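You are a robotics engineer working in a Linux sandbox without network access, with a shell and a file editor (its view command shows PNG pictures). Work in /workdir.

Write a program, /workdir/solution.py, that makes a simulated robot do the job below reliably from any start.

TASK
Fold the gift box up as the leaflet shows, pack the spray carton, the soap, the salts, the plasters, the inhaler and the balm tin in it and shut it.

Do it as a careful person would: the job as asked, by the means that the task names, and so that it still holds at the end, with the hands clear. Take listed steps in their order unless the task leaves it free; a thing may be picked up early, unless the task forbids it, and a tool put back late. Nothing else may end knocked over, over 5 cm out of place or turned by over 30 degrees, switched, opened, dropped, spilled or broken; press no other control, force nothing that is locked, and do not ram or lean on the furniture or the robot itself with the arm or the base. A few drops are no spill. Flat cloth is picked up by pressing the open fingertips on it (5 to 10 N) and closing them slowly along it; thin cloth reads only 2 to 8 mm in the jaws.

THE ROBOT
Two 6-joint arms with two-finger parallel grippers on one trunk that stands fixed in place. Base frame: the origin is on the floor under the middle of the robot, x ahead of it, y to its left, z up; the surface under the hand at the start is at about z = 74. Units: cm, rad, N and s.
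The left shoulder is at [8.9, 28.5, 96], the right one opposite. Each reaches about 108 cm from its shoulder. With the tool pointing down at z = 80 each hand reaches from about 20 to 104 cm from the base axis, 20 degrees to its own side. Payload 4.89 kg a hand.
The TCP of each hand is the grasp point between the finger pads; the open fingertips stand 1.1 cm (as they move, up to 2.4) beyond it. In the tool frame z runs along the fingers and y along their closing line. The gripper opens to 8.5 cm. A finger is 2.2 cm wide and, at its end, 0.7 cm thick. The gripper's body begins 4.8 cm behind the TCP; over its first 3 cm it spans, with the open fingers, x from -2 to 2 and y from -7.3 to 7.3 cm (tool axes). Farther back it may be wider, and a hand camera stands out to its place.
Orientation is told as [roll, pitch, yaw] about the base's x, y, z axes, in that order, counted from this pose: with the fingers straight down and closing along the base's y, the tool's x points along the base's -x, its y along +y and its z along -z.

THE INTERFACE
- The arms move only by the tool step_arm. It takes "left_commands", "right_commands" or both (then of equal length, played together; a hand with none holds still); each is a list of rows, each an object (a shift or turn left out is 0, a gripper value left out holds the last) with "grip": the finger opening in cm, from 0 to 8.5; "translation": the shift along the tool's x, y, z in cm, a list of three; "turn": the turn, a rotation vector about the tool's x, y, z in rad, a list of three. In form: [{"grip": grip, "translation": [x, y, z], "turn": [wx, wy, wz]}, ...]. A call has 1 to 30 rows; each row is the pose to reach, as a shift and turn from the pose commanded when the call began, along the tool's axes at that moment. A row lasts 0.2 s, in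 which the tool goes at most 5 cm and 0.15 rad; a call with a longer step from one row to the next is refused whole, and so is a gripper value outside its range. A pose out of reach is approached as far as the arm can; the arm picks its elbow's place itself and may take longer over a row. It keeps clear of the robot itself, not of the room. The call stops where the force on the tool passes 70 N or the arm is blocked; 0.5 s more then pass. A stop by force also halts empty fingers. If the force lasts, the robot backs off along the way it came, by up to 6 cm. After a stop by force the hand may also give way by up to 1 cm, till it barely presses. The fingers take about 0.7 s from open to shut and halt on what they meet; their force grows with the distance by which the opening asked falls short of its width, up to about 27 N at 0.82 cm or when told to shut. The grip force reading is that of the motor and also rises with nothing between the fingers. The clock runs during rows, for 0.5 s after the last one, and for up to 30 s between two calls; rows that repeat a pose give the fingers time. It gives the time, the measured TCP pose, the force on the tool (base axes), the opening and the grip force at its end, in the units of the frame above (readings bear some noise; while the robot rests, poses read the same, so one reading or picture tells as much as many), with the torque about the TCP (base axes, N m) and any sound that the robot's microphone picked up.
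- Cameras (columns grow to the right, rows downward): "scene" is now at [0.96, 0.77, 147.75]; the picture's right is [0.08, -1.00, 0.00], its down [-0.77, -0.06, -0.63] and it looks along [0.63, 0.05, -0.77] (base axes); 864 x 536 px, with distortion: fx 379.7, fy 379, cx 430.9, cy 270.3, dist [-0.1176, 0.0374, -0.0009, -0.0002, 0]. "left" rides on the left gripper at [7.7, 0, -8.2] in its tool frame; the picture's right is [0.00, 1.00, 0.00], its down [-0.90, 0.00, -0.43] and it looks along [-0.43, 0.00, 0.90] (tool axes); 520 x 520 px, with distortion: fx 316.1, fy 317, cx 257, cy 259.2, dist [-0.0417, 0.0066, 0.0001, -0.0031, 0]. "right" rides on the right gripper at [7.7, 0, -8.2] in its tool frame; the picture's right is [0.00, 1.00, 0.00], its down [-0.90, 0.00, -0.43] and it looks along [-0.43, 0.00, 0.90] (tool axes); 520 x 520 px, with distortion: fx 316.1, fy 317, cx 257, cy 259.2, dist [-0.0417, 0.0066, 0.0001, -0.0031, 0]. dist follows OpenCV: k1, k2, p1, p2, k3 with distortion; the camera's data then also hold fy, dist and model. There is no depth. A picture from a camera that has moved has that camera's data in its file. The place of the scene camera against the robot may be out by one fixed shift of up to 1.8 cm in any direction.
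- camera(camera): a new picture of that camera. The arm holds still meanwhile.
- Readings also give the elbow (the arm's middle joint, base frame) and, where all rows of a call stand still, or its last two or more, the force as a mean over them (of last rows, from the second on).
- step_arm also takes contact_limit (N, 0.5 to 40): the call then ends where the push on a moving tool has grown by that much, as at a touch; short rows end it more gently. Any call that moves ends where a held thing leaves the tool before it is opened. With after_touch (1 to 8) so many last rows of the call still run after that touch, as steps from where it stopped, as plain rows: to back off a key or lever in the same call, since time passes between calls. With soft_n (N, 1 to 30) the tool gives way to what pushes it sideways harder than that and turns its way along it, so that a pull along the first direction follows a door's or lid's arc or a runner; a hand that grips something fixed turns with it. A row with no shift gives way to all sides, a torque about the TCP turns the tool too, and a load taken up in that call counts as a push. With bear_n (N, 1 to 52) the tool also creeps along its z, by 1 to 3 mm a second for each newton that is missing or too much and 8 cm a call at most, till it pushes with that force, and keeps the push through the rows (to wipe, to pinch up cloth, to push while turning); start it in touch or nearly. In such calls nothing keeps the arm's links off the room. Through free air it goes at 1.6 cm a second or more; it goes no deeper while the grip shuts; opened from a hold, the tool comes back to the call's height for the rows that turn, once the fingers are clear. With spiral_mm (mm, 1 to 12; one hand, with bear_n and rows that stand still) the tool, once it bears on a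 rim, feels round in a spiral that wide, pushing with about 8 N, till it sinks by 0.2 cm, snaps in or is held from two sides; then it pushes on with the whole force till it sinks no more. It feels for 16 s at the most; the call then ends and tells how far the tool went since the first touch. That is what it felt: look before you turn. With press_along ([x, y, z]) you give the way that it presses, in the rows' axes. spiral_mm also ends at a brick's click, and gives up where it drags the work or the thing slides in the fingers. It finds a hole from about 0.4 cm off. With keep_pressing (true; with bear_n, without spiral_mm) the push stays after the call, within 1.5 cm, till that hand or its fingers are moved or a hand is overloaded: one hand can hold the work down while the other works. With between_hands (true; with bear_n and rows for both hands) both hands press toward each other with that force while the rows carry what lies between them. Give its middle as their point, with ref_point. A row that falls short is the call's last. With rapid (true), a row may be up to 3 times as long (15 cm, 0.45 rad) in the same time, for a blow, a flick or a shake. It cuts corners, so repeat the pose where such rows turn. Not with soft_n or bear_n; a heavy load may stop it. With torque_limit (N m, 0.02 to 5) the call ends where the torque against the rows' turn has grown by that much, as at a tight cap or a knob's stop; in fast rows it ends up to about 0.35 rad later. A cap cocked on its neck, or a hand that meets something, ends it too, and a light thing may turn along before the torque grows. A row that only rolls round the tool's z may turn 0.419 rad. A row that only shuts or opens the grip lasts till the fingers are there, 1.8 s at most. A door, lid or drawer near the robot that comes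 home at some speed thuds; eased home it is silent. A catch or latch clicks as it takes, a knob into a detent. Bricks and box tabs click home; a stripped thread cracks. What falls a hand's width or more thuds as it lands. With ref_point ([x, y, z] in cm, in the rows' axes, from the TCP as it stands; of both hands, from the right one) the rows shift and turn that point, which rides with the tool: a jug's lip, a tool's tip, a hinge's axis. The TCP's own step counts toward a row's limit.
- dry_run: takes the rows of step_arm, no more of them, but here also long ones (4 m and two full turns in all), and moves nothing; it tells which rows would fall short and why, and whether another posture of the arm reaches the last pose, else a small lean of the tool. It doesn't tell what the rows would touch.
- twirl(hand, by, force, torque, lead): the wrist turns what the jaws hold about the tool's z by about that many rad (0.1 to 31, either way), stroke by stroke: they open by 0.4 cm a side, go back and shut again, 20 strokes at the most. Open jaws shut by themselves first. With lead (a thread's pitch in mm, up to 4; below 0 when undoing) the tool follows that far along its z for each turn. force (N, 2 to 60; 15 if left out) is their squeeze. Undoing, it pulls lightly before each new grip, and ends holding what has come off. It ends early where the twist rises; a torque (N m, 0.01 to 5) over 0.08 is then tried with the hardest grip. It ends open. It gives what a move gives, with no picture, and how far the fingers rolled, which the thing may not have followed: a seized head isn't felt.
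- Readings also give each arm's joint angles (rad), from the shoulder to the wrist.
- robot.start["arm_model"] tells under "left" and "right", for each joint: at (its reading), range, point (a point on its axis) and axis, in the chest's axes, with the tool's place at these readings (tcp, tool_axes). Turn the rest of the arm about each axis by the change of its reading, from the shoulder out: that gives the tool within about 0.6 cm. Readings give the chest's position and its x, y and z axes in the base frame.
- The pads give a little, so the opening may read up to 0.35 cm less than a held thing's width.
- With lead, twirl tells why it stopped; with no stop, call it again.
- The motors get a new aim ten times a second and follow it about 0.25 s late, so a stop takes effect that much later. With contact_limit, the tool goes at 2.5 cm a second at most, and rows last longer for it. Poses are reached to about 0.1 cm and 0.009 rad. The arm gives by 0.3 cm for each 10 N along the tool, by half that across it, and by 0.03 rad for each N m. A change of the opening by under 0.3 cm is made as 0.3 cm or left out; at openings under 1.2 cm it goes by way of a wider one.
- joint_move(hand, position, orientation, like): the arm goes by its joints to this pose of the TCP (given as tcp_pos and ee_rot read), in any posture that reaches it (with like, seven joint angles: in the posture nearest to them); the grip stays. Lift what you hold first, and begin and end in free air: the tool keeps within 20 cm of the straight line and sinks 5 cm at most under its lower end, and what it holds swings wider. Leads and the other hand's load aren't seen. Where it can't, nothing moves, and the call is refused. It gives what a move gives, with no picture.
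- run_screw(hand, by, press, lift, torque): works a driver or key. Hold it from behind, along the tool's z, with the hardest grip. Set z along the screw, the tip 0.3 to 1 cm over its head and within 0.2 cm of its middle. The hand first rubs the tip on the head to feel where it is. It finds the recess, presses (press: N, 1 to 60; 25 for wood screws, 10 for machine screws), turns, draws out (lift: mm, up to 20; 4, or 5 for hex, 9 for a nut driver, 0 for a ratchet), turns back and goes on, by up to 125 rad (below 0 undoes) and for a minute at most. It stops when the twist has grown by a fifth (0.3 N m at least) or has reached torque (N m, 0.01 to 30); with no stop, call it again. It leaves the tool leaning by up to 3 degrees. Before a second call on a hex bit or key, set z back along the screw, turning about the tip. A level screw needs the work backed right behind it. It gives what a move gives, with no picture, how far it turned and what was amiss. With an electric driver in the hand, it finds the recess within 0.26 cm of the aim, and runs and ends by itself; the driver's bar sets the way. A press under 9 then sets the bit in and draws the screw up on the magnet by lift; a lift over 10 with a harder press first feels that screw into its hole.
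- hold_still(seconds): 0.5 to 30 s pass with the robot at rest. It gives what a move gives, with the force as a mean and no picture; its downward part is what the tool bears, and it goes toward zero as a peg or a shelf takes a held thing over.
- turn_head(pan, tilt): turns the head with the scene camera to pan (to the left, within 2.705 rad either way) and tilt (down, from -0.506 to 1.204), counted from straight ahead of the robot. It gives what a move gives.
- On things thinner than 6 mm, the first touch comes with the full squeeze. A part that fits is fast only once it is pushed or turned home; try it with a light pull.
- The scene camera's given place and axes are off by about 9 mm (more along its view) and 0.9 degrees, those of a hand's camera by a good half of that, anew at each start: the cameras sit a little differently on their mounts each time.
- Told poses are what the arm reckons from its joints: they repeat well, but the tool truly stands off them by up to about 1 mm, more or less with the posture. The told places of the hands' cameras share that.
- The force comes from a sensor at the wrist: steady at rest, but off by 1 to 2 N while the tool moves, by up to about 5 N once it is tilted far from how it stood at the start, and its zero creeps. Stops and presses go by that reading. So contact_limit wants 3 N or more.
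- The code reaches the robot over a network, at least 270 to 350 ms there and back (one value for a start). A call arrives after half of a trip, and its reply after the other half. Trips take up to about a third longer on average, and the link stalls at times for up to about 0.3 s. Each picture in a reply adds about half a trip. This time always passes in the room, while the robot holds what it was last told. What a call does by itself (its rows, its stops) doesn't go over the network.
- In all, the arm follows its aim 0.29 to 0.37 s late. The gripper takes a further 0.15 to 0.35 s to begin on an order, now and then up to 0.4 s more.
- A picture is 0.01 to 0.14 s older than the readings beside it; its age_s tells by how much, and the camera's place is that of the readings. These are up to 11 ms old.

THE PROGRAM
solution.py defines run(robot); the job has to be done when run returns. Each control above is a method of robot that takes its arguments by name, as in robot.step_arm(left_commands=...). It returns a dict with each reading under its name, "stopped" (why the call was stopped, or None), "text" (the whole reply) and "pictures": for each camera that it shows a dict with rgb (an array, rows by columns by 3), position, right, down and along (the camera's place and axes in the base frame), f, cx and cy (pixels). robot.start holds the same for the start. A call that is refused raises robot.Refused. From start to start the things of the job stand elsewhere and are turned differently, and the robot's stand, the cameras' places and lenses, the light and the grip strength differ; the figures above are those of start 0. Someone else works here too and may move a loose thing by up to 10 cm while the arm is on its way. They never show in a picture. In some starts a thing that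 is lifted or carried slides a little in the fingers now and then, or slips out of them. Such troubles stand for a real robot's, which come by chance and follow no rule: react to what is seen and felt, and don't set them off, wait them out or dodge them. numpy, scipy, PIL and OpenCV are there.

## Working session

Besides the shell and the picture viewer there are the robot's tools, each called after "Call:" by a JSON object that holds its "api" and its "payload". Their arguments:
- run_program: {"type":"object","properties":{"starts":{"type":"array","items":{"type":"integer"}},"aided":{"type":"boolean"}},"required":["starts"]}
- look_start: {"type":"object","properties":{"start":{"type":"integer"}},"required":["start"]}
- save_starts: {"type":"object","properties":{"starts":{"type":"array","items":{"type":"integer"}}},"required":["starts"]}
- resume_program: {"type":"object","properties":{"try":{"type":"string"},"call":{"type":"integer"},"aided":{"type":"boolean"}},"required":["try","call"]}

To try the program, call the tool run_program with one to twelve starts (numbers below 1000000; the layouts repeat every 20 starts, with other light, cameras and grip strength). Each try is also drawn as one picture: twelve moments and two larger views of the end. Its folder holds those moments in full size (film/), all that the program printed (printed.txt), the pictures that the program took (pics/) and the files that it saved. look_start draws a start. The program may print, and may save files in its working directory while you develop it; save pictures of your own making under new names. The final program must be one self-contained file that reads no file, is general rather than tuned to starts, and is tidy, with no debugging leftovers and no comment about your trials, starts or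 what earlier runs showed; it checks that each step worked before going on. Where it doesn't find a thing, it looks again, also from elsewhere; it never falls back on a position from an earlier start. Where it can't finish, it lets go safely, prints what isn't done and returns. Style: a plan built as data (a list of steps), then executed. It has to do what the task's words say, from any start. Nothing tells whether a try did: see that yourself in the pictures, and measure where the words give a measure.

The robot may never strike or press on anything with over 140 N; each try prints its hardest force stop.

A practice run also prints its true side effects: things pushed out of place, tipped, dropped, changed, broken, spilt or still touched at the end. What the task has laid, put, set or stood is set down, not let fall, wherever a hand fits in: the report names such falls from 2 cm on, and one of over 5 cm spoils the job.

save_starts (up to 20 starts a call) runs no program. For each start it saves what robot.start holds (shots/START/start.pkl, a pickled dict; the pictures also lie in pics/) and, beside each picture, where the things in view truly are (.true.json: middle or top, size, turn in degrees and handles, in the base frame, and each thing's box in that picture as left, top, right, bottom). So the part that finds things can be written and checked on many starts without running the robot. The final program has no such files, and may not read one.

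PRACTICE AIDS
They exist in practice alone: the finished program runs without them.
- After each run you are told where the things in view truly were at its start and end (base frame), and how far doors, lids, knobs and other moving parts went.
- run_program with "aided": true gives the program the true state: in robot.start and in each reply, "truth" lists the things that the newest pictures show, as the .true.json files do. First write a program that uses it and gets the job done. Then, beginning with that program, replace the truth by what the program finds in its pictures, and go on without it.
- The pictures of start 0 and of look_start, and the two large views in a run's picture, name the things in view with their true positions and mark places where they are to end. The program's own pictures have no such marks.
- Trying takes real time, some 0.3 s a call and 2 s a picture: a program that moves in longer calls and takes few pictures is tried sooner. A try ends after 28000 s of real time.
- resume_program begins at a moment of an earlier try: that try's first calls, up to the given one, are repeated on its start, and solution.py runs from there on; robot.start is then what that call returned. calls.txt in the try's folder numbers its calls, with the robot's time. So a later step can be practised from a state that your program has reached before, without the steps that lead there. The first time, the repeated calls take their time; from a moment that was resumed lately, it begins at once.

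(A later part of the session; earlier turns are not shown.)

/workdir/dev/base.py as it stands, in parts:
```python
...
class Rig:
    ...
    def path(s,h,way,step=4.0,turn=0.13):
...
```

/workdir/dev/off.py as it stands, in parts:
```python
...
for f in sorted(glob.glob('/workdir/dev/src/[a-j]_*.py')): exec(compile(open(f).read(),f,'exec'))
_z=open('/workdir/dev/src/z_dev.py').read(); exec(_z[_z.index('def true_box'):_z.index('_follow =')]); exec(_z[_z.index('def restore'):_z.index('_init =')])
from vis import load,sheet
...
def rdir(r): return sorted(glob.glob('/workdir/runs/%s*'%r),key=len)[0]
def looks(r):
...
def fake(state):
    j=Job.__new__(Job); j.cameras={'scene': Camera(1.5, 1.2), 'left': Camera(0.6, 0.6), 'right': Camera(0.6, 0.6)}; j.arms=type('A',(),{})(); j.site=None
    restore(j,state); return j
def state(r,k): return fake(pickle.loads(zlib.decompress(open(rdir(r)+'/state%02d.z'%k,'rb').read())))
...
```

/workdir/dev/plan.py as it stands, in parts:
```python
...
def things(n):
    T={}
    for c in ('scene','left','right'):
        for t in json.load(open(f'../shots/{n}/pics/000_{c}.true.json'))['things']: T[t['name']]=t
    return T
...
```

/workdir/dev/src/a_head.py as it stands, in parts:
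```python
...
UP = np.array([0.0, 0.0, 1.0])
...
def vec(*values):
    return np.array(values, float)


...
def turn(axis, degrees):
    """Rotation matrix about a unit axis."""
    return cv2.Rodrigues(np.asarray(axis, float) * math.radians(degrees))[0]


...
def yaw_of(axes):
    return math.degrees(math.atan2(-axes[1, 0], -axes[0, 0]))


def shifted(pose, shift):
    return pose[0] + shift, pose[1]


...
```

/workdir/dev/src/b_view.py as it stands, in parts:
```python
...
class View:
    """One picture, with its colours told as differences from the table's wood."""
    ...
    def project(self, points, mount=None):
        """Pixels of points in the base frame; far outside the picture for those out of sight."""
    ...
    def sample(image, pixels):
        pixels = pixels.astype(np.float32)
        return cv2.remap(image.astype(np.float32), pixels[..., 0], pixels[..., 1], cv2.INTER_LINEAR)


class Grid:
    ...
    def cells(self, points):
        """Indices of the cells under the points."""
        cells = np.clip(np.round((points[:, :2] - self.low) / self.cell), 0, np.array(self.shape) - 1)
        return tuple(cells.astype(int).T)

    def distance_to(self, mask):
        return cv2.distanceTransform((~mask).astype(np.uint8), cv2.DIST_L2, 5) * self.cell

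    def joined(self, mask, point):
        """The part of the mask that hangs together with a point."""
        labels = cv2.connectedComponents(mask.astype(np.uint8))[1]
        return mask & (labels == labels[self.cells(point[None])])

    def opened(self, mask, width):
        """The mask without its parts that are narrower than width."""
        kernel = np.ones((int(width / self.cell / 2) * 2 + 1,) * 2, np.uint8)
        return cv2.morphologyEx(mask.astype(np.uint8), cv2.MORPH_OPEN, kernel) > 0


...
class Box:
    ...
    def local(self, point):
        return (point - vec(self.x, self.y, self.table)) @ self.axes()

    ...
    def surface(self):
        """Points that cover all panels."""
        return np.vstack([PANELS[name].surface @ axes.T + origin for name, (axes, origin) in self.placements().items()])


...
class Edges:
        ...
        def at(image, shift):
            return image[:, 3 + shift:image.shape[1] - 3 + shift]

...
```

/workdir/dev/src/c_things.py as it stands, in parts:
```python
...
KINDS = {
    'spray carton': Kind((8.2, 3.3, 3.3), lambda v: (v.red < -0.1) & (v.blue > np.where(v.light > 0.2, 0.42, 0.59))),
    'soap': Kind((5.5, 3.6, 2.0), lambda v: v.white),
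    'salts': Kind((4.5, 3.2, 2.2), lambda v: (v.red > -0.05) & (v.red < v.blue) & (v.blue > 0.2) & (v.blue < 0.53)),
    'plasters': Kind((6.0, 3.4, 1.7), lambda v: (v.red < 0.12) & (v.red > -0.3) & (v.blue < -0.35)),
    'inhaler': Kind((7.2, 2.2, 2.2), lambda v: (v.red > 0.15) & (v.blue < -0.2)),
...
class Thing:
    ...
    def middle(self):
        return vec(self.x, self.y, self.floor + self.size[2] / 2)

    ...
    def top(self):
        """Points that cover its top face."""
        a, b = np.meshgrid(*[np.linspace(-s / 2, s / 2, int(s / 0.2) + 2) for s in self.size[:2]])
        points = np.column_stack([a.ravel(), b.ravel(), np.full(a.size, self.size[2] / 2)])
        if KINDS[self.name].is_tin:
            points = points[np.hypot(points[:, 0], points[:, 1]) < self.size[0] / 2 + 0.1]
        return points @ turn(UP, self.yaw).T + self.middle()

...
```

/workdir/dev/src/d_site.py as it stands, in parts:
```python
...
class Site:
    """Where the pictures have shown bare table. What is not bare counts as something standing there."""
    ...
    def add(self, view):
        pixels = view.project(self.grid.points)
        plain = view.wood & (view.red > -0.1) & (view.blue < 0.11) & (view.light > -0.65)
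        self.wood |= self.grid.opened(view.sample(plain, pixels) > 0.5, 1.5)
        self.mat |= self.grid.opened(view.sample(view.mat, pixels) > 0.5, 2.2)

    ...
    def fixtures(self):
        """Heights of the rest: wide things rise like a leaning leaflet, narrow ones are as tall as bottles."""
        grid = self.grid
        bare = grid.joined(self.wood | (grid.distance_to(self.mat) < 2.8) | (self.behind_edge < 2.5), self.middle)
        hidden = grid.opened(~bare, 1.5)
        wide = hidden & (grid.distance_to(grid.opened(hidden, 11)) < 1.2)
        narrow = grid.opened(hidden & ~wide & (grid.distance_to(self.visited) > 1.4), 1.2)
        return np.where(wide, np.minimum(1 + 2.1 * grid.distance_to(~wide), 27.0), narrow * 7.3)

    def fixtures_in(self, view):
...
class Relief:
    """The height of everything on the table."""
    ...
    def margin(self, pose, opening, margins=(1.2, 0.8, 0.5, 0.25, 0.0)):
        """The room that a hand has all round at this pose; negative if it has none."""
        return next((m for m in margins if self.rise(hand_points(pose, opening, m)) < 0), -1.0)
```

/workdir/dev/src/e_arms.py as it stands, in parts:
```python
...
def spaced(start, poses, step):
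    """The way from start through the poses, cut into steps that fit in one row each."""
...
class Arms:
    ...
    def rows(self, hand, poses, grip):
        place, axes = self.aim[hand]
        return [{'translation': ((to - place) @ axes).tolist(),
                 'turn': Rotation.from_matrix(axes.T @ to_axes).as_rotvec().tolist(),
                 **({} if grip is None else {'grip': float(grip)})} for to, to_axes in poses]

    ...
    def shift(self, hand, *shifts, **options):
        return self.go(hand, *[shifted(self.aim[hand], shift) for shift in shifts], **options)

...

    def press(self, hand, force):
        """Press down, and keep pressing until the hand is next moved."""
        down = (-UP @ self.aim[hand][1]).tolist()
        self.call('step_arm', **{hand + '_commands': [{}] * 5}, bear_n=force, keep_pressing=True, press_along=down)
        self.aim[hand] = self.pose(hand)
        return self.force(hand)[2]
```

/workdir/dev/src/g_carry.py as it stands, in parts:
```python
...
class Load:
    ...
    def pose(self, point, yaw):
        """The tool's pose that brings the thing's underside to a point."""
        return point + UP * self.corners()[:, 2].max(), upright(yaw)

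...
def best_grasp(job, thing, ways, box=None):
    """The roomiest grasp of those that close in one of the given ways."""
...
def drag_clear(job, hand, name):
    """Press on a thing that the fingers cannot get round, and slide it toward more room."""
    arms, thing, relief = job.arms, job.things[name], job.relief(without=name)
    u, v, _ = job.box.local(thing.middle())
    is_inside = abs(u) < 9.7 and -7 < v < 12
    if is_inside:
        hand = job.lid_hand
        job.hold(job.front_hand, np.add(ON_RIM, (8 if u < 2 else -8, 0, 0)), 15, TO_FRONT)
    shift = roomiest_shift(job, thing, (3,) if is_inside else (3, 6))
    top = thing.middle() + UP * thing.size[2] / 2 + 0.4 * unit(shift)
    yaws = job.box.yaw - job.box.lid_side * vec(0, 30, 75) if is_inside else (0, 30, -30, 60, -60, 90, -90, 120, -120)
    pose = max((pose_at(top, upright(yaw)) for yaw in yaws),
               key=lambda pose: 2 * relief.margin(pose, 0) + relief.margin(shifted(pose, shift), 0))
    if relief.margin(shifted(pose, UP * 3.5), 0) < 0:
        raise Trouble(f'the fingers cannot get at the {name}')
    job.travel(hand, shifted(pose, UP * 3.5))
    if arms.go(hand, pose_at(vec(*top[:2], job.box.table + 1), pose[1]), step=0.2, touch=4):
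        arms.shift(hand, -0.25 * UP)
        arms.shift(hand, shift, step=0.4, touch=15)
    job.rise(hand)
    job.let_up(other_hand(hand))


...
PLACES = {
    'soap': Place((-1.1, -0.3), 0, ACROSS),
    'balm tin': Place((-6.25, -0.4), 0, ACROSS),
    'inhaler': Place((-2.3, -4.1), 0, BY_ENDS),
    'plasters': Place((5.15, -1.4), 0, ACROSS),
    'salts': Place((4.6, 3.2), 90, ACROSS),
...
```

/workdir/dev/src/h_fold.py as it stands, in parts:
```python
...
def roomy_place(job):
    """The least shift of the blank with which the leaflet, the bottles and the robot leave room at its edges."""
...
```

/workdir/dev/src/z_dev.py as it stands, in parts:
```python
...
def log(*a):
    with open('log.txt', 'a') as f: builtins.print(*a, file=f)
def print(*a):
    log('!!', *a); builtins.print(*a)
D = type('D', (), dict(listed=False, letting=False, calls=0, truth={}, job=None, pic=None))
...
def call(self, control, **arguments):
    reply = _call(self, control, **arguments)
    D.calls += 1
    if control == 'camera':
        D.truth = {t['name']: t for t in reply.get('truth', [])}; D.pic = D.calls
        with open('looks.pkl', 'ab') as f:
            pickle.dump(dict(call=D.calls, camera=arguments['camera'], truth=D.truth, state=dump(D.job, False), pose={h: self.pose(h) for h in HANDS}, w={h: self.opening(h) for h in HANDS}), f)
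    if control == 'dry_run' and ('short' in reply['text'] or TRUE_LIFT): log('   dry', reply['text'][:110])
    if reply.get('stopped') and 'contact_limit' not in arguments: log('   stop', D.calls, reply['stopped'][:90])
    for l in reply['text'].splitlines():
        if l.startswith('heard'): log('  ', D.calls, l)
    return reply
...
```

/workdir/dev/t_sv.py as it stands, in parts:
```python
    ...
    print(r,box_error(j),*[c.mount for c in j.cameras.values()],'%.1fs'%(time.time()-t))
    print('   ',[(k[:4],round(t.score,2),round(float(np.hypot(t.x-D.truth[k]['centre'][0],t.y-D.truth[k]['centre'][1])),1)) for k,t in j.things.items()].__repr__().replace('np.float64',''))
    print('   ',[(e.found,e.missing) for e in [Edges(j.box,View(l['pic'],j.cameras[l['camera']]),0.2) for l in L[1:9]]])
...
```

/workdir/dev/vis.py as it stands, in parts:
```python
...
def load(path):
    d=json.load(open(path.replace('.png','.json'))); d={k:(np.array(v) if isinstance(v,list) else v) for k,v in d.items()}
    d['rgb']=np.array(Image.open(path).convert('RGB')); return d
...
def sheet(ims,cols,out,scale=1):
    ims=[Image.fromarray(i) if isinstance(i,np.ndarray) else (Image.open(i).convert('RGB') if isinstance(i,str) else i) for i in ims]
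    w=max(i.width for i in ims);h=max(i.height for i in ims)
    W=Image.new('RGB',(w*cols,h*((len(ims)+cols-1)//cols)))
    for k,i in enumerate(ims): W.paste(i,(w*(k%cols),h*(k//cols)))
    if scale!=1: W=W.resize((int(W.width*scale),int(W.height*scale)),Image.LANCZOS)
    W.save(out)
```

```bash
cd /workdir/dev; grep -v "pic .* ok\|seat" ../runs/075_start22/log.txt | cut -c1-150
```

```text
18 pack the soap: call 292 t 714
   DROP 306 [16.94  4.96  8.87]
!! pack the soap: dropped for a test
!! pack the soap: the fingers have not closed on the middle of the soap
   drag 330 left [16.55  7.12  2.08] [ 0.23 -2.24  2.7 ]
   placed 361 soap True 0.92 0.08 [-0.07  0.03  0.01] tilt 0
19 pack the balm tin: call 361 t 860
   372 heard: thud
   DROP 373 [12.11 15.08 16.5 ]
!! pack the balm tin: dropped for a test
   into 381 3.3s unseen {'balm tin', 'soap'}
   placed 397 balm  True 0.79 0.08 [-0.05  0.07  0.01] tilt 180
20 pack the inhaler: call 397 t 934
   DROP 410 [-12.08   9.07  10.99]
!! pack the inhaler: dropped for a test
   into 419 1.7s 
      inhal [-12.32   8.62   1.9 ] y-14 h2.2 s0.31 room -1.00 true [-12.43   8.78   2.31] y-10 t21 unseen {'balm tin', 'soap'}
   drag 423 left [-14.34   5.9    2.92] [-0.2   0.02  0.  ]
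   into 428 1.8s 
      inhal [-12.25   8.65   1.9 ] y-4 h2.2 s0.72 room 0.25 true [-12.26   8.75   1.91] y-5 t27 unseen {'balm tin', 'soap'}
   placed 456 inhal True 0.96 0.00 [0.06 0.02 0.01] tilt 0
21 pack the plasters: call 456 t 1074
   468 heard: thud
   DROP 469 [-12.52  17.1   13.57]
!! pack the plasters: dropped for a test
   into 478 2.5s 
      plast [-12.62  17.24   0.85] y-90 h1.7 s0.97 room -1.00 true [-12.68  17.23   0.81] y-90 t0 unseen {'balm tin', 'soap', 'inhaler'}
   drag 482 left [-13.6   14.01   1.75] [-0.95 -2.91  5.3 ]
   into 487 2.6s unseen {'balm tin', 'plasters', 'soap', 'inhaler'}
   drag 495 left [-12.82  14.02   1.73] [-0.11 -1.8   2.8 ]
   drag 502 left [-12.74  13.57   1.76] [ 0.14 -0.52 -0.3 ]
   drag 509 left [-13.66  11.57   1.76] [-0.32 -1.88  2.6 ]
   placed 541 plast True 0.99 0.00 [ 0.06 -0.11 -0.04] tilt 0
22 pack the salts: call 541 t 1277
   553 heard: thud
   DROP 554 [12.04 17.98 14.65]
!! pack the salts: dropped for a test
   into 562 4.0s 
      salts [11.47 18.33  2.9 ] y84 h2.2 s0.59 room -1.00 true [11.95 18.16  1.11] y86 t0 unseen {'plasters', 'balm tin', 'soap', 'inhaler'}
   drag 566 left [17.69 19.7   2.29] [-3.94 -1.07  7.2 ]
   into 571 2.9s unseen {'salts', 'plasters', 'inhaler', 'balm tin', 'soap'}
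   placed 604 salts True 0.98 0.00 [-0.05  0.11  0.01] tilt 0
```

```bash
cd /workdir/dev; cat > t_dr.py <<'E'
from off import *
import re
r=sys.argv[1]; L=looks(r); last={}
for l in L:
    j=fake(l['state']); T=l['truth']; o=[]
    for n in KINDS:
        if n in T:
            c=j.box.local(vec(*T[n]['centre']))
            if n not in last or np.linalg.norm(c-last[n])>0.3:
                if np.linalg.norm(c[:2])<28: o.append('%s %s t%s'%(n[:5],c,T[n].get('tilt')))
                last[n]=c
    bw=T.get('gift box back wall',{}).get('now')
    if bw and abs(bw-last.get('bw',0))>1.5: o.append('bw %.0f'%bw); last['bw']=bw
    if o: print(l['call'],*o)
E
python3 t_dr.py 075_start22; grep -i "stop\|force" ../runs/075_start22/printed.txt ../runs/075_start22/calls.txt | head; ls ../runs/075_start22 | grep -v state
```

```text
295 plast [ -7.26 -23.22   0.81] t0
312 soap [16.1   5.12  1.01] t0
314 bw 36
324 soap [14.12 12.72  1.01] t0
333 soap [16.07  8.15  1.01] t0
356 soap [-1.29 -0.28  7.91] t0
361 soap [-1.17 -0.27  1.31] t0
379 balm  [14.19  9.81  0.91] t180
383 soap [-0.62 -0.38  1.31] t0 plast [ -6.41 -23.48   0.81] t0 balm  [14.61  9.9   0.91] t180
392 balm  [-6.26 -0.35  8.51] t180
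397 soap [-1.25 -0.27  1.31] t0 plast [ -7.42 -23.27   0.81] t0 balm  [-6.3  -0.33  1.21] t180
417 inhal [-12.38   8.82   2.31] t21
426 inhal [-12.23   8.76   1.91] t27 bw 25
432 bw 19
451 inhal [-2.36 -3.98  9.01] t0 bw 26
456 plast [ -6.87 -23.58   0.81] t0 inhal [-2.24 -4.08  1.41] t0 balm  [-6.06 -0.53  1.21] t180
476 plast [-12.52  17.01   0.81] t0
485 plast [-13.03  15.96   0.81] t0 inhal [-2.5  -3.92  1.41] t0 balm  [-6.3  -0.35  1.21] t180
498 plast [-12.93  15.24   0.81] t0
505 plast [-12.92  14.43   0.81] t0
512 plast [-13.32  12.77   0.81] t0
536 plast [ 5.15 -1.31  9.01] t0
541 plast [ 5.21 -1.51  1.11] t0
560 salts [12.09 18.14  1.11] t0
569 salts [17.32 19.36  1.11] t0
571 inhal [-2.25 -4.11  1.41] t0 balm  [-6.09 -0.57  1.21] t180
599 salts [4.61 3.3  8.41] t1
604 salts [4.55 3.31 1.41] t0
calls.txt
film
film.png
log.txt
looks.pkl
pics
printed.txt
solution.py
```

```bash
cd /workdir/dev; python3 - <<'E'
def sub(f, a, b):
    p='src/'+f; s=open(p).read(); assert s.count(a)==1,(f,a,s.count(a)); open(p,'w').write(s.replace(a,b))
sub('g_carry.py','''        arms.shift(hand, -0.25 * UP)
        arms.shift(hand, shift, step=0.4, touch=15)
''','''        arms.slide(hand, shift, 8)
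''')
sub('e_arms.py','''    def press(self, hand, force):''','''    def slide(self, hand, shift, force):
        """Shift the fingertips while they press on what they touch, as far as nothing is in the way."""
        way = [self.aim[hand]] * 4 + spaced(self.aim[hand], [shifted(self.aim[hand], shift)], 0.25)
        self.call('step_arm', **{hand + '_commands': self.rows(hand, way, None)}, bear_n=force, contact_limit=force + 10)
        self.aim[hand] = self.pose(hand)

    def press(self, hand, force):''')
sub('z_dev.py',"if reply.get('stopped') and 'contact_limit' not in arguments: log('   stop', D.calls, reply['stopped'][:90])",
"if reply.get('stopped') and ('contact_limit' not in arguments or 'bear_n' in arguments or 'contact' not in reply['stopped'] and 'touch' not in reply['stopped']): log('   stop', D.calls, reply['stopped'][:120])")
E
./mk dev from=072_start22:18 stop=21 "drop={'soap':(17,5,-20),'inhaler':(-12,9,0),'plasters':(-12.5,17,90)}"
```

```text
072_start22 call 292
```

Call:
{"api": "resume_program", "payload": {"try": "072_start22", "call": 292, "aided": true}}

```text
start 22: the program ran to its end; ended at 1053 s after 154 calls; force stops 0; side effects: none; picture: runs/076_start22/film.png
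truly, at the start (base frame, cm): gift box middle [46.7, -12.5, 74.1], turned 8.0 degrees; spray carton middle [40.3, 25.6, 75.6], turned -11.0 degrees; gift box inside top [46.7, -12.4, 74.3], turned 8.0 degrees; soap middle [39.4, 40.3, 75.0], turned -84.0 degrees; salts middle [61.8, 2.2, 75.1], turned 84.0 degrees; plasters middle [42.9, -36.3, 74.8], turned 16.0 degrees; inhaler middle [60.0, -40.9, 75.1], turned 116.0 degrees; balm tin middle [58.0, 33.4, 74.9], turned -60.0 degrees; purple sample bottle middle [51.6, -49.0, 77.5], turned -78.0 degrees; gift box right front ear middle [60.0, -20.6, 74.1], turned to -0.0 degrees (shut 90.0, open 0.0); gift box inner wall middle [48.8, -27.4, 74.1], turned to 0.0 degrees (shut 90.0, open 0.0); green sample bottle middle [57.6, -58.0, 77.5], turned -96.0 degrees; gift box wall top middle [48.4, -24.7, 74.1], turned to -0.0 degrees (shut 90.0, open 0.0); gift box front wall middle [48.0, -22.0, 74.1], turned to -0.0 degrees (shut 90.0, open 0.0); yellow sample bottle middle [40.6, -50.0, 77.5], turned -105.0 degrees; red sample bottle middle [45.6, -57.0, 77.5], turned -87.0 degrees
truly, at the end (base frame, cm): 
truly, parts that move: gift box right front ear turns from 90 (shut) to 0 (open) degrees: -0 at the start, -0 to 89.6 on the way, 89.6 at the end; gift box inner wall turns from 90 (shut) to 0 (open) degrees: 0 at the start, 0 to 98.2 on the way, 98.2 at the end; gift box wall top turns from 90 (shut) to 0 (open) degrees: -0 at the start, -0 to 80.9 on the way, 80.9 at the end; gift box front wall turns from 90 (shut) to 0 (open) degrees: -0 at the start, -0 to 89.5 on the way, 89.5 at the end; gift box lid flap turns from 90 (shut) to 0 (open) degrees: 52.2 at the start, 52.2 to 52.2 on the way, 52.2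 at the end; gift box right lid wing turns from 90 (shut) to 0 (open) degrees: 100.5 at the start, 100.5 to 100.5 on the way, 100.5 at the end; gift box lid turns from 90 (shut) to 0 (open) degrees: 3.6 at the start, 3.5 to 3.6 on the way, 3.5 at the end; gift box left lid wing turns from 90 (shut) to 0 (open) degrees: 100 at the start, 99.9 to 100 on the way, 99.9 at the end
pack the soap: dropped for a test
pack the soap: the fingers have not closed on the middle of the soap
pack the inhaler: it has slipped out of the fingers
pack the inhaler: the fingers meet something above the inhaler
pack the inhaler: the fingers meet something above the inhaler
pack the inhaler: the fingers meet something above the inhaler
pack the inhaler: the fingers meet something above the inhaler
Not done: pack the inhaler; pack the plasters; pack the salts; pack the spray carton; shut the lid
```

```bash
cd /workdir/dev; grep -v "pic .* ok\|seat" ../runs/076_start22/log.txt | cut -c1-150; python3 t_dr.py 076_start22
```

```text
18 pack the soap: call 292 t 714
   DROP 306 [17.16  5.06  8.88]
!! pack the soap: dropped for a test
!! pack the soap: the fingers have not closed on the middle of the soap
   stop 335 stopped in row 19 (left hand): the force on the tool changed by as much as was asked; the commanded pose now lies on the
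   placed 338 soap True 0.93 0.07 [-0.15  0.03  0.01] tilt 0
19 pack the balm tin: call 338 t 803
   stop 351 stopped in row 21 (left hand): the force on the tool changed by as much as was asked; the commanded pose now lies on the
   placed 354 balm  True 0.95 0.00 [ 0.06 -0.03  0.01] tilt 0
20 pack the inhaler: call 354 t 840
   stop 365 stopped in row 14 (right hand): the held thing left the tool; the commanded pose is now the measured one
!! pack the inhaler: it has slipped out of the fingers
   into 374 1.6s 
      inhal [13.73 -2.87  4.6 ] y-50 h2.2 s0.40 room 0.50 true [14.96 -4.53  1.11] y-51 t180 unseen {'balm tin', 'soap'}
   stop 377 stopped in row 13 (left hand): the force on the tool changed by as much as was asked; the commanded pose now lies on the
   drag 378 left [15.63 -0.3   2.28] [-3.22 -3.34  8.5 ]
   into 384 1.3s unseen {'balm tin', 'soap', 'inhaler'}
   stop 390 stopped in row 21 (right hand): the force on the tool changed by as much as was asked; the commanded pose now lies on th
   drag 391 right [14.71 -8.51  2.21] [0.89 3.22 6.7 ]
   stop 404 stopped in row 10 (right hand): the force on the tool changed by as much as was asked; the commanded pose now lies on th
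   stop 412 stopped in row 4 (right hand): the force on the tool changed by as much as was asked; the commanded pose now lies on the
!! pack the inhaler: the fingers meet something above the inhaler
   stop 422 stopped in row 5 (right hand): the force on the tool changed by as much as was asked; the commanded pose now lies on the
!! pack the inhaler: the fingers meet something above the inhaler
   stop 432 stopped in row 6 (right hand): the force on the tool changed by as much as was asked; the commanded pose now lies on the
!! pack the inhaler: the fingers meet something above the inhaler
   stop 442 stopped in row 6 (right hand): the force on the tool changed by as much as was asked; the commanded pose now lies on the
!! pack the inhaler: the fingers meet something above the inhaler
!! Not done: pack the inhaler; pack the plasters; pack the salts; pack the spray carton; shut the lid
295 plast [ -7.26 -23.22   0.81] t0
312 soap [16.01  5.23  1.01] t0
314 bw 36
324 soap [14.13 12.82  1.01] t0
333 soap [-1.39 -0.27  7.91] t0
338 soap [-1.25 -0.27  1.31] t0
349 balm  [-6.3  -0.35  8.41] t1
354 balm  [-6.19 -0.43  1.21] t0
372 inhal [14.73 -4.73  1.11] t180
382 inhal [16.2  -2.56  1.11] t180
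394 inhal [14.62 -8.2   1.11] t180
```

```bash
cd /workdir/dev; grep "stop 4[0-4]" ../runs/076_start22/log.txt | head -2; cat > t_meet.py <<'E'
from off import *
r='076_start22'; L=looks(r); j=state(r,21); t=j.things['inhaler']
print(j.box.local(t.middle()),t.yaw,t.size,t.score)
for w in ((0,),(90,)):
    g=best_grasp(j,t,w); print(w,yaw_of(g.pose[1]),g.opening,g.margin)
for l in L:
    if l['call']>392 and l['call']<425: print(l['call'],l['camera'],l['pose'][l['camera']][0] if l['camera']!='scene' else '',yaw_of(l['pose']['right'][1]), l['truth'].get('box leaflet'))
g=j.site.grid; f=j.site.fixtures()
for y in (-32,-28,-24,-20,-16,-12): print(y,[ '%.0f'%f[g.cells(vec(x,y,0)[None])][0] for x in range(60,80,1)])
E
python3 t_meet.py; ./lk 076_start22 394:422 4 0.6
```

```text
   stop 404 stopped in row 10 (right hand): the force on the tool changed by as much as was asked; the commanded pose now lies on th
   stop 412 stopped in row 4 (right hand): the force on the tool changed by as much as was asked; the commanded pose now lies on the
[ 23.96 -21.5    1.1 ] 0.6213343025307425 (7.2, 2.2, 2.2) 0.9876959850187088
(0,) 0.621334302530741 4.2 1.2
(90,) -89.37866569746927 8.5 1.2
394 right [ 65.55 -12.93  92.33] 0.2291831180523293 {'name': 'box leaflet', 'centre': [75.8, -1.5, 87.3], 'size': [42.0, 19.3, 26.5], 'yaw': -88.0, 'tilt': 0, 'foot_top_z': [74.0, 100.5]}
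396 right [ 62.75 -18.71  84.37] -50.076511294433956 {'name': 'box leaflet', 'centre': [75.8, -1.5, 87.3], 'size': [42.0, 19.3, 26.5], 'yaw': -88.0, 'tilt': 0, 'foot_top_z': [74.0, 100.5]}
400 right [ 62.76 -18.7   77.45] -49.61814505832928 {'name': 'box leaflet', 'centre': [75.8, -1.5, 87.3], 'size': [42.0, 19.3, 26.5], 'yaw': -88.0, 'tilt': 0, 'foot_top_z': [74.0, 100.5]}
408 right [ 75.43 -30.83  92.83] -0.0 None
410 right [ 73.57 -30.68  83.5 ] -89.09493714284301 None
418 right [ 75.56 -30.71  92.83] 0.11459155902616462 None
420 right [ 73.42 -30.69  83.55] -89.782486497 None
-32 ['0', '0', '0', '0', '0', '0', '0', '0', '0', '0', '0', '0', '0', '0', '0', '0', '0', '0', '0', '0']
-28 ['0', '0', '0', '0', '0', '0', '0', '0', '0', '0', '0', '0', '0', '0', '0', '0', '0', '0', '0', '0']
-24 ['0', '0', '0', '0', '0', '0', '0', '0', '0', '0', '0', '0', '0', '0', '0', '0', '0', '0', '0', '0']
-20 ['0', '0', '0', '0', '0', '0', '0', '0', '0', '3', '5', '7', '6', '6', '6', '6', '6', '6', '6', '5']
-16 ['0', '0', '0', '0', '0', '0', '0', '0', '2', '4', '6', '8', '11', '13', '14', '14', '14', '14', '14', '13']
-12 ['0', '0', '0', '0', '0', '0', '0', '0', '2', '5', '7', '9', '11', '13', '15', '17', '19', '21', '23', '22']
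[394, 396, 400, 408, 410, 418, 420]
```

View /workdir/runs/076_start22/film.png

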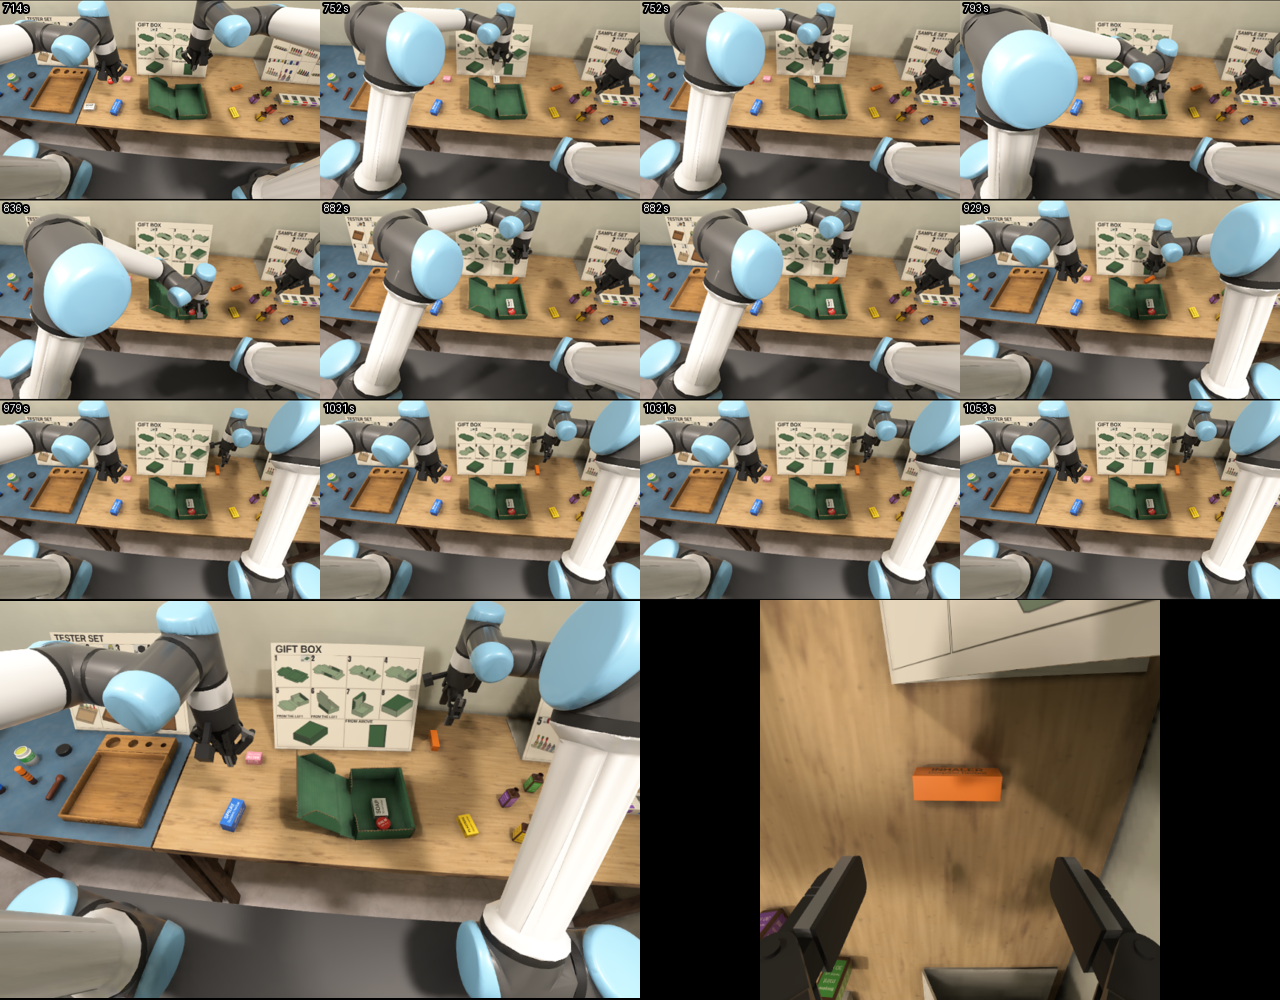

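```bash
cd /workdir/dev; cat > t_leaf.py <<'E'
from off import *
import os
def new_fixtures(self):
    grid = self.grid
    bare = grid.joined(self.wood | (grid.distance_to(self.mat) < 2.8) | (self.behind_edge < 2.5), self.middle)
    hidden = grid.opened(~bare, 1.5)
    wide = hidden & (grid.distance_to(grid.opened(hidden, 11)) < 1.2)
    narrow = grid.opened(hidden & ~wide & (grid.distance_to(self.visited) > 1.4), 1.2)
    x = grid.points[..., 0]
    depth = x - np.maximum.accumulate(np.where(wide, x[0, 0], x), 0)
    leaning = np.minimum(1 + 2.1 * depth, 27.0) * wide
    overhang = cv2.dilate(leaning * (leaning > 6), np.ones((1, 2*N+1)))
    return np.maximum(np.maximum(leaning, overhang), narrow * 7.3)
N=int(sys.argv[1]); old=Site.fixtures
R={}
for d in sorted(glob.glob('/workdir/runs/0[4-9]*')):
    if os.path.exists(d+'/state18.z') and os.path.exists(d+'/state02.z'): R[int(d.split('start')[-1])%20]=d.split('/')[-1]
for k,r in sorted(R.items()):
    with open(rdir(r)+'/looks.pkl','rb') as f: T=pickle.load(f)['truth']
    t=T.get('box leaflet')
    if not t:
        with open(rdir(r)+'/looks.pkl','rb') as f:
            while not t: t=pickle.load(f)['truth'].get('box leaflet')
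    A=turn(UP,t['yaw']+90); a,b=np.meshgrid(np.linspace(1,12,12),np.linspace(-21,21,85))
    P=np.column_stack([a.ravel()-9.65,b.ravel(),a.ravel()*2.1])@A.T+(*t['centre'][:2],74)
    o=[]
    for F in (old,new_fixtures):
        Site.fixtures=F; j=state(r,2); last=max(s for s in range(18,26) if os.path.exists(rdir(r)+'/state%02d.z'%s)); j2=state(r,last)
        rel=Relief(j2.site); under=P[:,2]-rel.heights[rel.grid.cells(P)]
        try: sh=roomy_place(j)[:2]
        except Trouble: sh='none'
        ms=[]
        for i,n in enumerate(PLACES):
            if os.path.exists(rdir(r)+'/state%02d.z'%(18+i)):
                j3=state(r,18+i); j3.site=j2.site; g=best_grasp(j3,j3.things[n],(PLACES[n].way,)); ms.append((g.margin,round(yaw_of(g.pose[1]))))
        o.append(((under>3).mean().round(2),under.max().round(),sh,ms))
    print(r,*o[0][:3],'|',*o[1][:3],[(n[:4],p,q) for n,p,q in zip(PLACES,o[0][3],o[1][3]) if p!=q])
E
python3 t_leaf.py 6 | sed 's/np.float64//g'
```

```text
072_start20 0.23 25.0 [-1.5  0. ] | 0.0 6.0 [-2.  0.] []
072_start21 0.24 25.0 [-1.5  0. ] | 0.0 4.0 [-2.  0.] [('soap', (1.2, 39), (-1.0, 39))]
072_start22 0.92 22.0 [0. 0.] | 0.92 13.0 [0. 0.] []
072_start23 0.22 23.0 [0. 0.] | 0.0 4.0 [0. 0.] []
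072_start24 0.22 25.0 [0. 0.] | 0.0 4.0 [0. 0.] [('inha', (1.2, 39), (-1.0, 39)), ('spra', (1.2, 42), (-1.0, 42))]
072_start25 0.22 24.0 [-3.   1.5] | 0.0 6.0 [-3.5  0. ] []
056_start6 0.22 25.0 [0. 0.] | 0.0 2.0 [0. 0.] []
044_start8 0.23 25.0 [0. 0.] | 0.0 4.0 [0. 0.] []
047_start9 0.23 25.0 [-3.  0.] | 0.0 4.0 [-3.5  0. ] []
047_start10 0.22 25.0 [-2.5  0. ] | 0.0 4.0 [-2.5  0. ] []
056_start11 0.23 25.0 [0. 0.] | 0.0 4.0 [0. 0.] []Traceback (most recent call last):
  File "/workdir/dev/t_leaf.py", line 23, in <module>
    while not t: t=pickle.load(f)['truth'].get('box leaflet')
                   ~~~~~~~~~~~^^^
EOFError: Ran out of input
```

```bash
cd /workdir/dev; cat > t_map.py <<'E'
from off import *
exec(open('t_leaf.py').read().split('N=int')[0].split('import os')[1]); N=6
ims=[]
for r,k in (('072_start21',18),('072_start24',20),('076_start22',21)):
    j=state(r,k); j.site=state(r,k+1 if k<21 else k).site; g=j.site.grid
    for F in (Site.fixtures,new_fixtures):
        h=F(j.site); im=cv2.applyColorMap((h*9).astype(np.uint8),cv2.COLORMAP_TURBO)[...,::-1].copy()
        for t in j.things.values(): im[g.cells(t.top())]=255
        im[g.cells(j.box.surface())]=(0,160,0)
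        ims.append(im[::-1,::-1][20:250,60:460])
cv2.imwrite('/tmp/a.png',np.hstack([np.vstack(ims[i:i+2]) for i in (0,2,4)])[...,::-1])
E
python3 t_map.py
```

```text
(no output)
```

View /tmp/a.png

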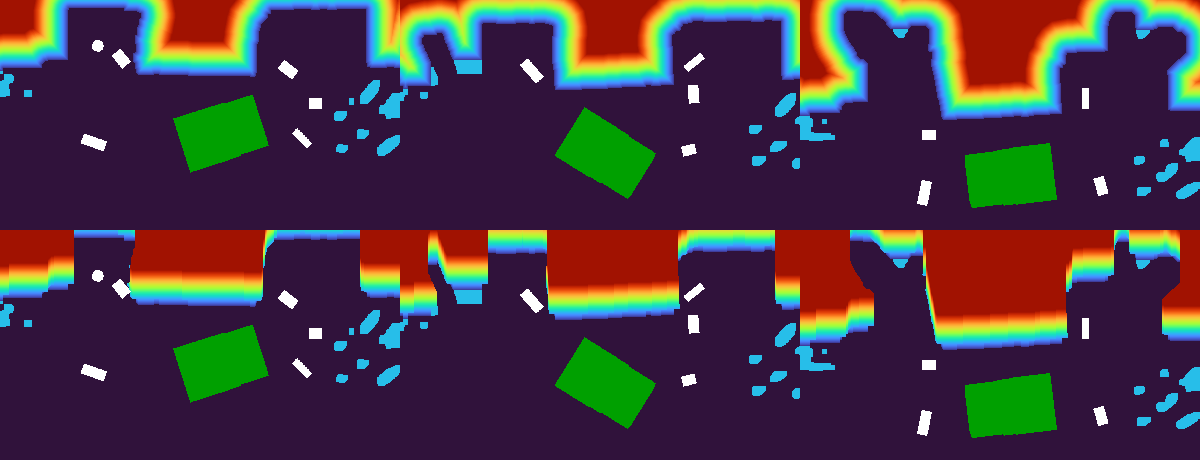

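```bash
cd /workdir/dev; cat > t_leaf.py <<'E'
from off import *
import os
def make(N):
  def new_fixtures(self):
    grid = self.grid
    bare = grid.joined(self.wood | (grid.distance_to(self.mat) < 2.8) | (self.behind_edge < 2.5), self.middle)
    hidden = grid.opened(~bare, 1.5)
    wide = hidden & (grid.distance_to(grid.opened(hidden, 11)) < 1.2)
    narrow = grid.opened(hidden & ~wide & (grid.distance_to(self.visited) > 1.4), 1.2)
    reach = int(13 / grid.cell)
    wide = cv2.dilate(wide.astype(np.uint8), np.ones((reach, 2*N+1)), anchor=(N, reach - 1)) > 0
    x = grid.points[..., 0]
    depth = x - np.maximum.accumulate(np.where(wide, x[0, 0], x), 0)
    return np.where(wide, np.minimum(1 + 2.1 * depth, 27.0), narrow * 7.3)
  return new_fixtures
old=Site.fixtures
R={}
for d in sorted(glob.glob('/workdir/runs/0[4-9]*')):
    if os.path.exists(d+'/state23.z') and os.path.exists(d+'/state02.z'): R[int(d.split('start')[-1])%20]=d.split('/')[-1]
for k,r in sorted(R.items()):
    t=None
    try:
        with open(rdir(r)+'/looks.pkl','rb') as f:
            while not t: t=pickle.load(f)['truth'].get('box leaflet')
    except EOFError: pass
    o=[]
    if t:
        A=turn(UP,t['yaw']+90); a,b=np.meshgrid(np.arange(0,12.6,0.15),np.arange(-21,21.01,0.15))
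        P=np.column_stack([a.ravel()-9.65,b.ravel(),a.ravel()*2.1])@A.T+(*t['centre'][:2],74)
    for F in (old,make(0),make(1)):
        Site.fixtures=F; j=state(r,2); j2=state(r,23); rel=Relief(j2.site); s=''
        if t:
            under=P[:,2]-rel.heights[rel.grid.cells(P)]>3; s='%.1f'%((21-abs(b.ravel()[under])).max() if under.any() else 0)
            tr=Relief(j2.site); tr.heights[:]=74; np.maximum.at(tr.heights,tr.grid.cells(P),P[:,2])
        try: sh=roomy_place(j)[:2]
        except Trouble: sh='none'
        ms=[]
        for i,n in enumerate(PLACES):
            j3=state(r,18+i); j3.site=j2.site; g=best_grasp(j3,j3.things[n],(PLACES[n].way,)); ms.append((g.margin,round(yaw_of(g.pose[1])),tr.margin(g.pose,g.opening) if t else None))
        o.append((s,sh,ms))
    print(r[4:],*[x for p in o for x in (*p[:2],'|')],[(n[:4],*p) for n,*p in zip(PLACES,*[x[2] for x in o]) if len(set(p))>1 or (p[0][2] or 9)<1])
E
python3 t_leaf.py | sed 's/np.float64//g'
```

```text
start20 10.8 [-1.5  0. ] | 0.8 [-1.5  0. ] | 0.3 [-2.  0.] | []
start21 12.4 [-1.5  0. ] | 0.5 [-1.5  0. ] | 0.2 [-2.  0.] | [('soap', (1.2, 39, -1.0), (-1.0, 39, -1.0), (-1.0, 39, -1.0))]
start2 14.1 [0. 0.] | 0.2 [0. 0.] | 0.0 [0. 0.] | []
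start23 10.5 [0. 0.] | 1.0 [0. 0.] | 0.6 [0. 0.] | []
start24 10.5 [0. 0.] | 0.5 [0. 0.] | 0.2 [0. 0.] | [('inha', (1.2, 39, -1.0), (-1.0, 39, -1.0), (-1.0, 39, -1.0)), ('spra', (1.2, 42, 0.8), (0.8, 42, 0.8), (0.8, 42, 0.8))]
start25 10.3 [-3.   1.5] | 0.6 [-3.   1.5] | 0.3 [-3.   1.5] | []
start6 10.7 [0. 0.] | 0.5 [0. 0.] | 0.2 [0. 0.] | []
start8 10.8 [0. 0.] | 0.2 [0. 0.] | 0.0 [0. 0.] | []
start9 10.5 [-3.  0.] | 0.2 [-3.  0.] | 0.0 [-3.   1.5] | []
start10 10.4 [-2.5  0. ] | 0.2 [-2.5  0. ] | 0.0 [-2.5  0. ] | []
start11 10.6 [0. 0.] | 0.1 [0. 0.] | 0.0 [0. 0.] | []
start12  [0. 0.] |  [0. 0.] |  [0. 0.] | []
start13 10.5 [0. 0.] | 0.2 [0. 0.] | 0.0 [0. 0.] | []
start14 21.0 [-1.5  0. ] | 15.4 [-2.  0.] | 15.0 [-2.  0.] | []
start15  [0. 0.] |  [0. 0.] |  [0. 0.] | []
start16 10.5 [0. 0.] | 1.2 [0. 0.] | 1.1 [0. 0.] | []
start17  [0. 0.] |  [0. 0.] |  [0. 0.] | []
start18 10.6 [0. 0.] | 1.2 [0. 0.] | 0.7 [0. 0.] | []
start19 10.5 [0. 0.] | 0.6 [0. 0.] | 0.3 [0. 0.] | []
```

```bash
cd /workdir/dev; python3 - <<'E'
def sub(f, a, b):
    p='src/'+f; s=open(p).read(); assert s.count(a)==1,(f,a,s.count(a)); open(p,'w').write(s.replace(a,b))
sub('d_site.py','''        return np.where(wide, np.minimum(1 + 2.1 * grid.distance_to(~wide), 27.0), narrow * 7.3)
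''','''        overhang = int(13 / grid.cell)
        wide = cv2.dilate(wide.astype(np.uint8), np.ones((overhang, 1)), anchor=(0, overhang - 1)) > 0
        x = grid.points[..., 0]
        behind_foot = x - np.maximum.accumulate(np.where(wide, x[0], x), 0)
        return np.where(wide, np.minimum(1 + 2.1 * behind_foot, 27.0), narrow * 7.3)
''')
sub('d_site.py','wide things rise like a leaning leaflet, narrow ones are as tall as bottles','wide things lean back like a leaflet, narrow ones are as tall as bottles')
E
cat > t_map.py <<'E'
from off import *
ims=[]
for r in sys.argv[1:]:
    j=state(r,23); g=j.site.grid; t=None
    h=j.site.fixtures(); im=cv2.applyColorMap((h*9).astype(np.uint8),cv2.COLORMAP_TURBO)[...,::-1].copy()
    try:
        with open(rdir(r)+'/looks.pkl','rb') as f:
            while not t: t=pickle.load(f)['truth'].get('box leaflet')
        A=turn(UP,t['yaw']+90); b=np.arange(-21,21,0.1); im[g.cells(np.column_stack([0*b-9.65,b,0*b])@A.T+t['centre'])]=(255,0,255); print(t)
    except EOFError: pass
    for t in state(r,2).things.values(): im[g.cells(t.top())]=255
    im[g.cells(j.box.surface())]=(0,160,0)
    ims.append(im[::-1,::-1][10:240,60:460])
sheet(ims,3,'/tmp/a.png',1)
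E
python3 t_map.py 060_start14 063_start14 063_start15 063_start17 063_start18 072_start24
```

```text
{'name': 'box leaflet', 'centre': [77.3, -6.8, 87.3], 'size': [42.0, 19.3, 26.5], 'yaw': -93.0, 'tilt': 0, 'foot_top_z': [74.0, 100.5]}
{'name': 'box leaflet', 'centre': [77.1, -6.8, 87.3], 'size': [42.0, 19.3, 26.5], 'yaw': -93.0, 'tilt': 0, 'foot_top_z': [74.0, 100.5]}
{'name': 'box leaflet', 'centre': [98.0, 2.9, 87.3], 'size': [42.0, 19.3, 26.5], 'yaw': -95.0, 'tilt': 0, 'foot_top_z': [74.0, 100.5]}
{'name': 'box leaflet', 'centre': [86.1, -5.7, 87.3], 'size': [42.0, 19.3, 26.5], 'yaw': -87.0, 'tilt': 0, 'foot_top_z': [74.0, 100.5]}
```

View /tmp/a.png

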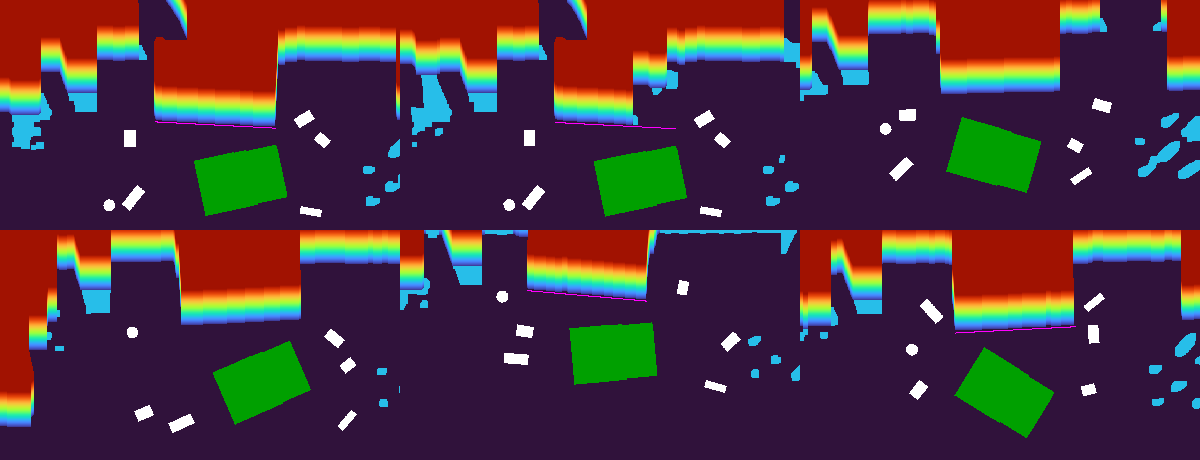

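```bash
cd /workdir/dev; cat > t_false.py <<'E'
from off import *
import os
ims=[]
for r in sys.argv[1:]:
    L=looks(r); t=next((l['truth']['box leaflet'] for l in L if 'box leaflet' in l['truth']),None)
    if not t: continue
    g=state(r,1).site.grid; A=turn(UP,t['yaw']+90); loc=(g.points-t['centre'])@A; inside=(abs(loc[...,1])<18)&(loc[...,0]>-8.5)&(loc[...,0]<3)
    for l in L:
        if not l['state']['box']: continue
        j=fake(l['state']); w0=j.cameras[l['camera']].wood.copy(); v=View(l['pic'],j.cameras[l['camera']])
        s=Site.__new__(Site); s.grid=g; s.wood=np.zeros(g.shape,bool); s.mat=s.wood.copy(); s.add(v); n=(s.wood&inside).sum()
        if n>10:
            px=v.project(g.points[s.wood&inside])[None]
            print(r,l['call'],l['camera'],n,w0,v.camera.wood,[np.percentile(v.sample(i,px),[10,50,90]).round(2) for i in (v.red,v.blue,v.light)])
            im=l['pic']['rgb'].copy()
            for p in px[0][::3].astype(int): cv2.circle(im,tuple(p),1,(255,0,255),-1)
            ims.append(cv2.resize(im,(400,400)))
if ims: sheet(ims[:6],3,'/tmp/a.png',0.9)
E
python3 t_false.py 063_start14 060_start14 072_start2{0,1,3,4,5} 063_start1{3,8,9}
```

```text
(no output)
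```

View /tmp/a.png

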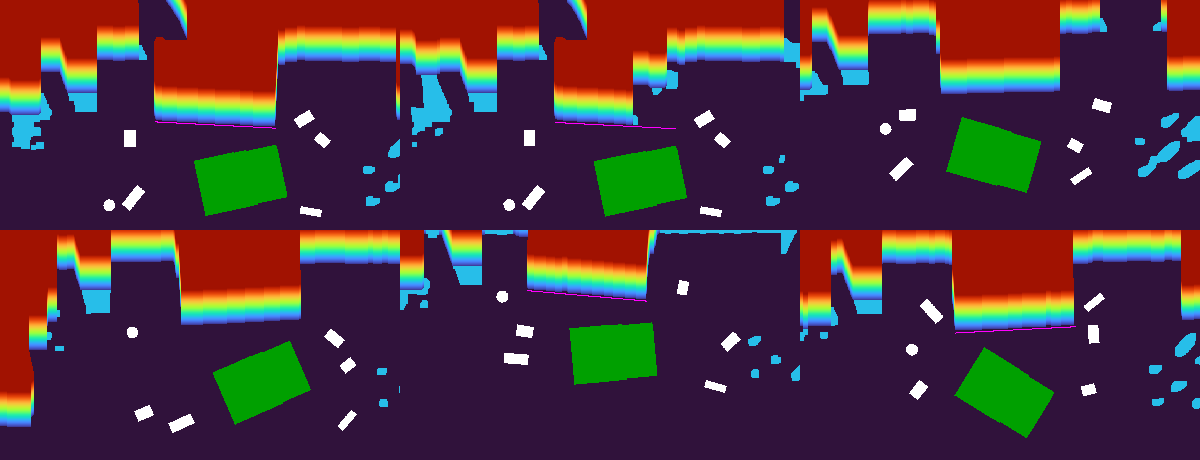

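```bash
cd /workdir/dev; sed -i 's/n=(s.wood&inside).sum()/s.wood|=s.mat; n=(s.wood\&inside).sum()/' t_false.py; python3 - <<'E'
from off import *
for k in (1,2,5,10,15,18,19,20,21,22,23):
    s=state('063_start14',k).site; g=s.grid; m=(g.points[...,0]>69)&(g.points[...,0]<80)&(g.points[...,1]>-26)&(g.points[...,1]<-14)
    print(k,m.sum(),(s.wood&m).sum(),(s.mat&m).sum(),(s.fixtures()[m]>0).sum(),end='; ')
E
python3 t_false.py 063_start14
```

```text
1 1085 0 0 1085; 2 1085 0 0 1085; 5 1085 0 0 1085; 10 1085 0 0 1085; 15 1085 0 0 1085; 18 1085 0 0 1085; 19 1085 0 0 1085; 20 1085 0 0 1085; 21 1085 0 0 1085; 22 1085 0 588 41; 23 1085 0 588 41; 063_start14 347 scene 522 [ 0.21 -0.37  5.07] [ 0.21 -0.37  5.11] [array([-0.51, -0.49, -0.43]), array([0.44, 0.47, 0.48]), array([-0.05,  0.09,  0.15])]
```

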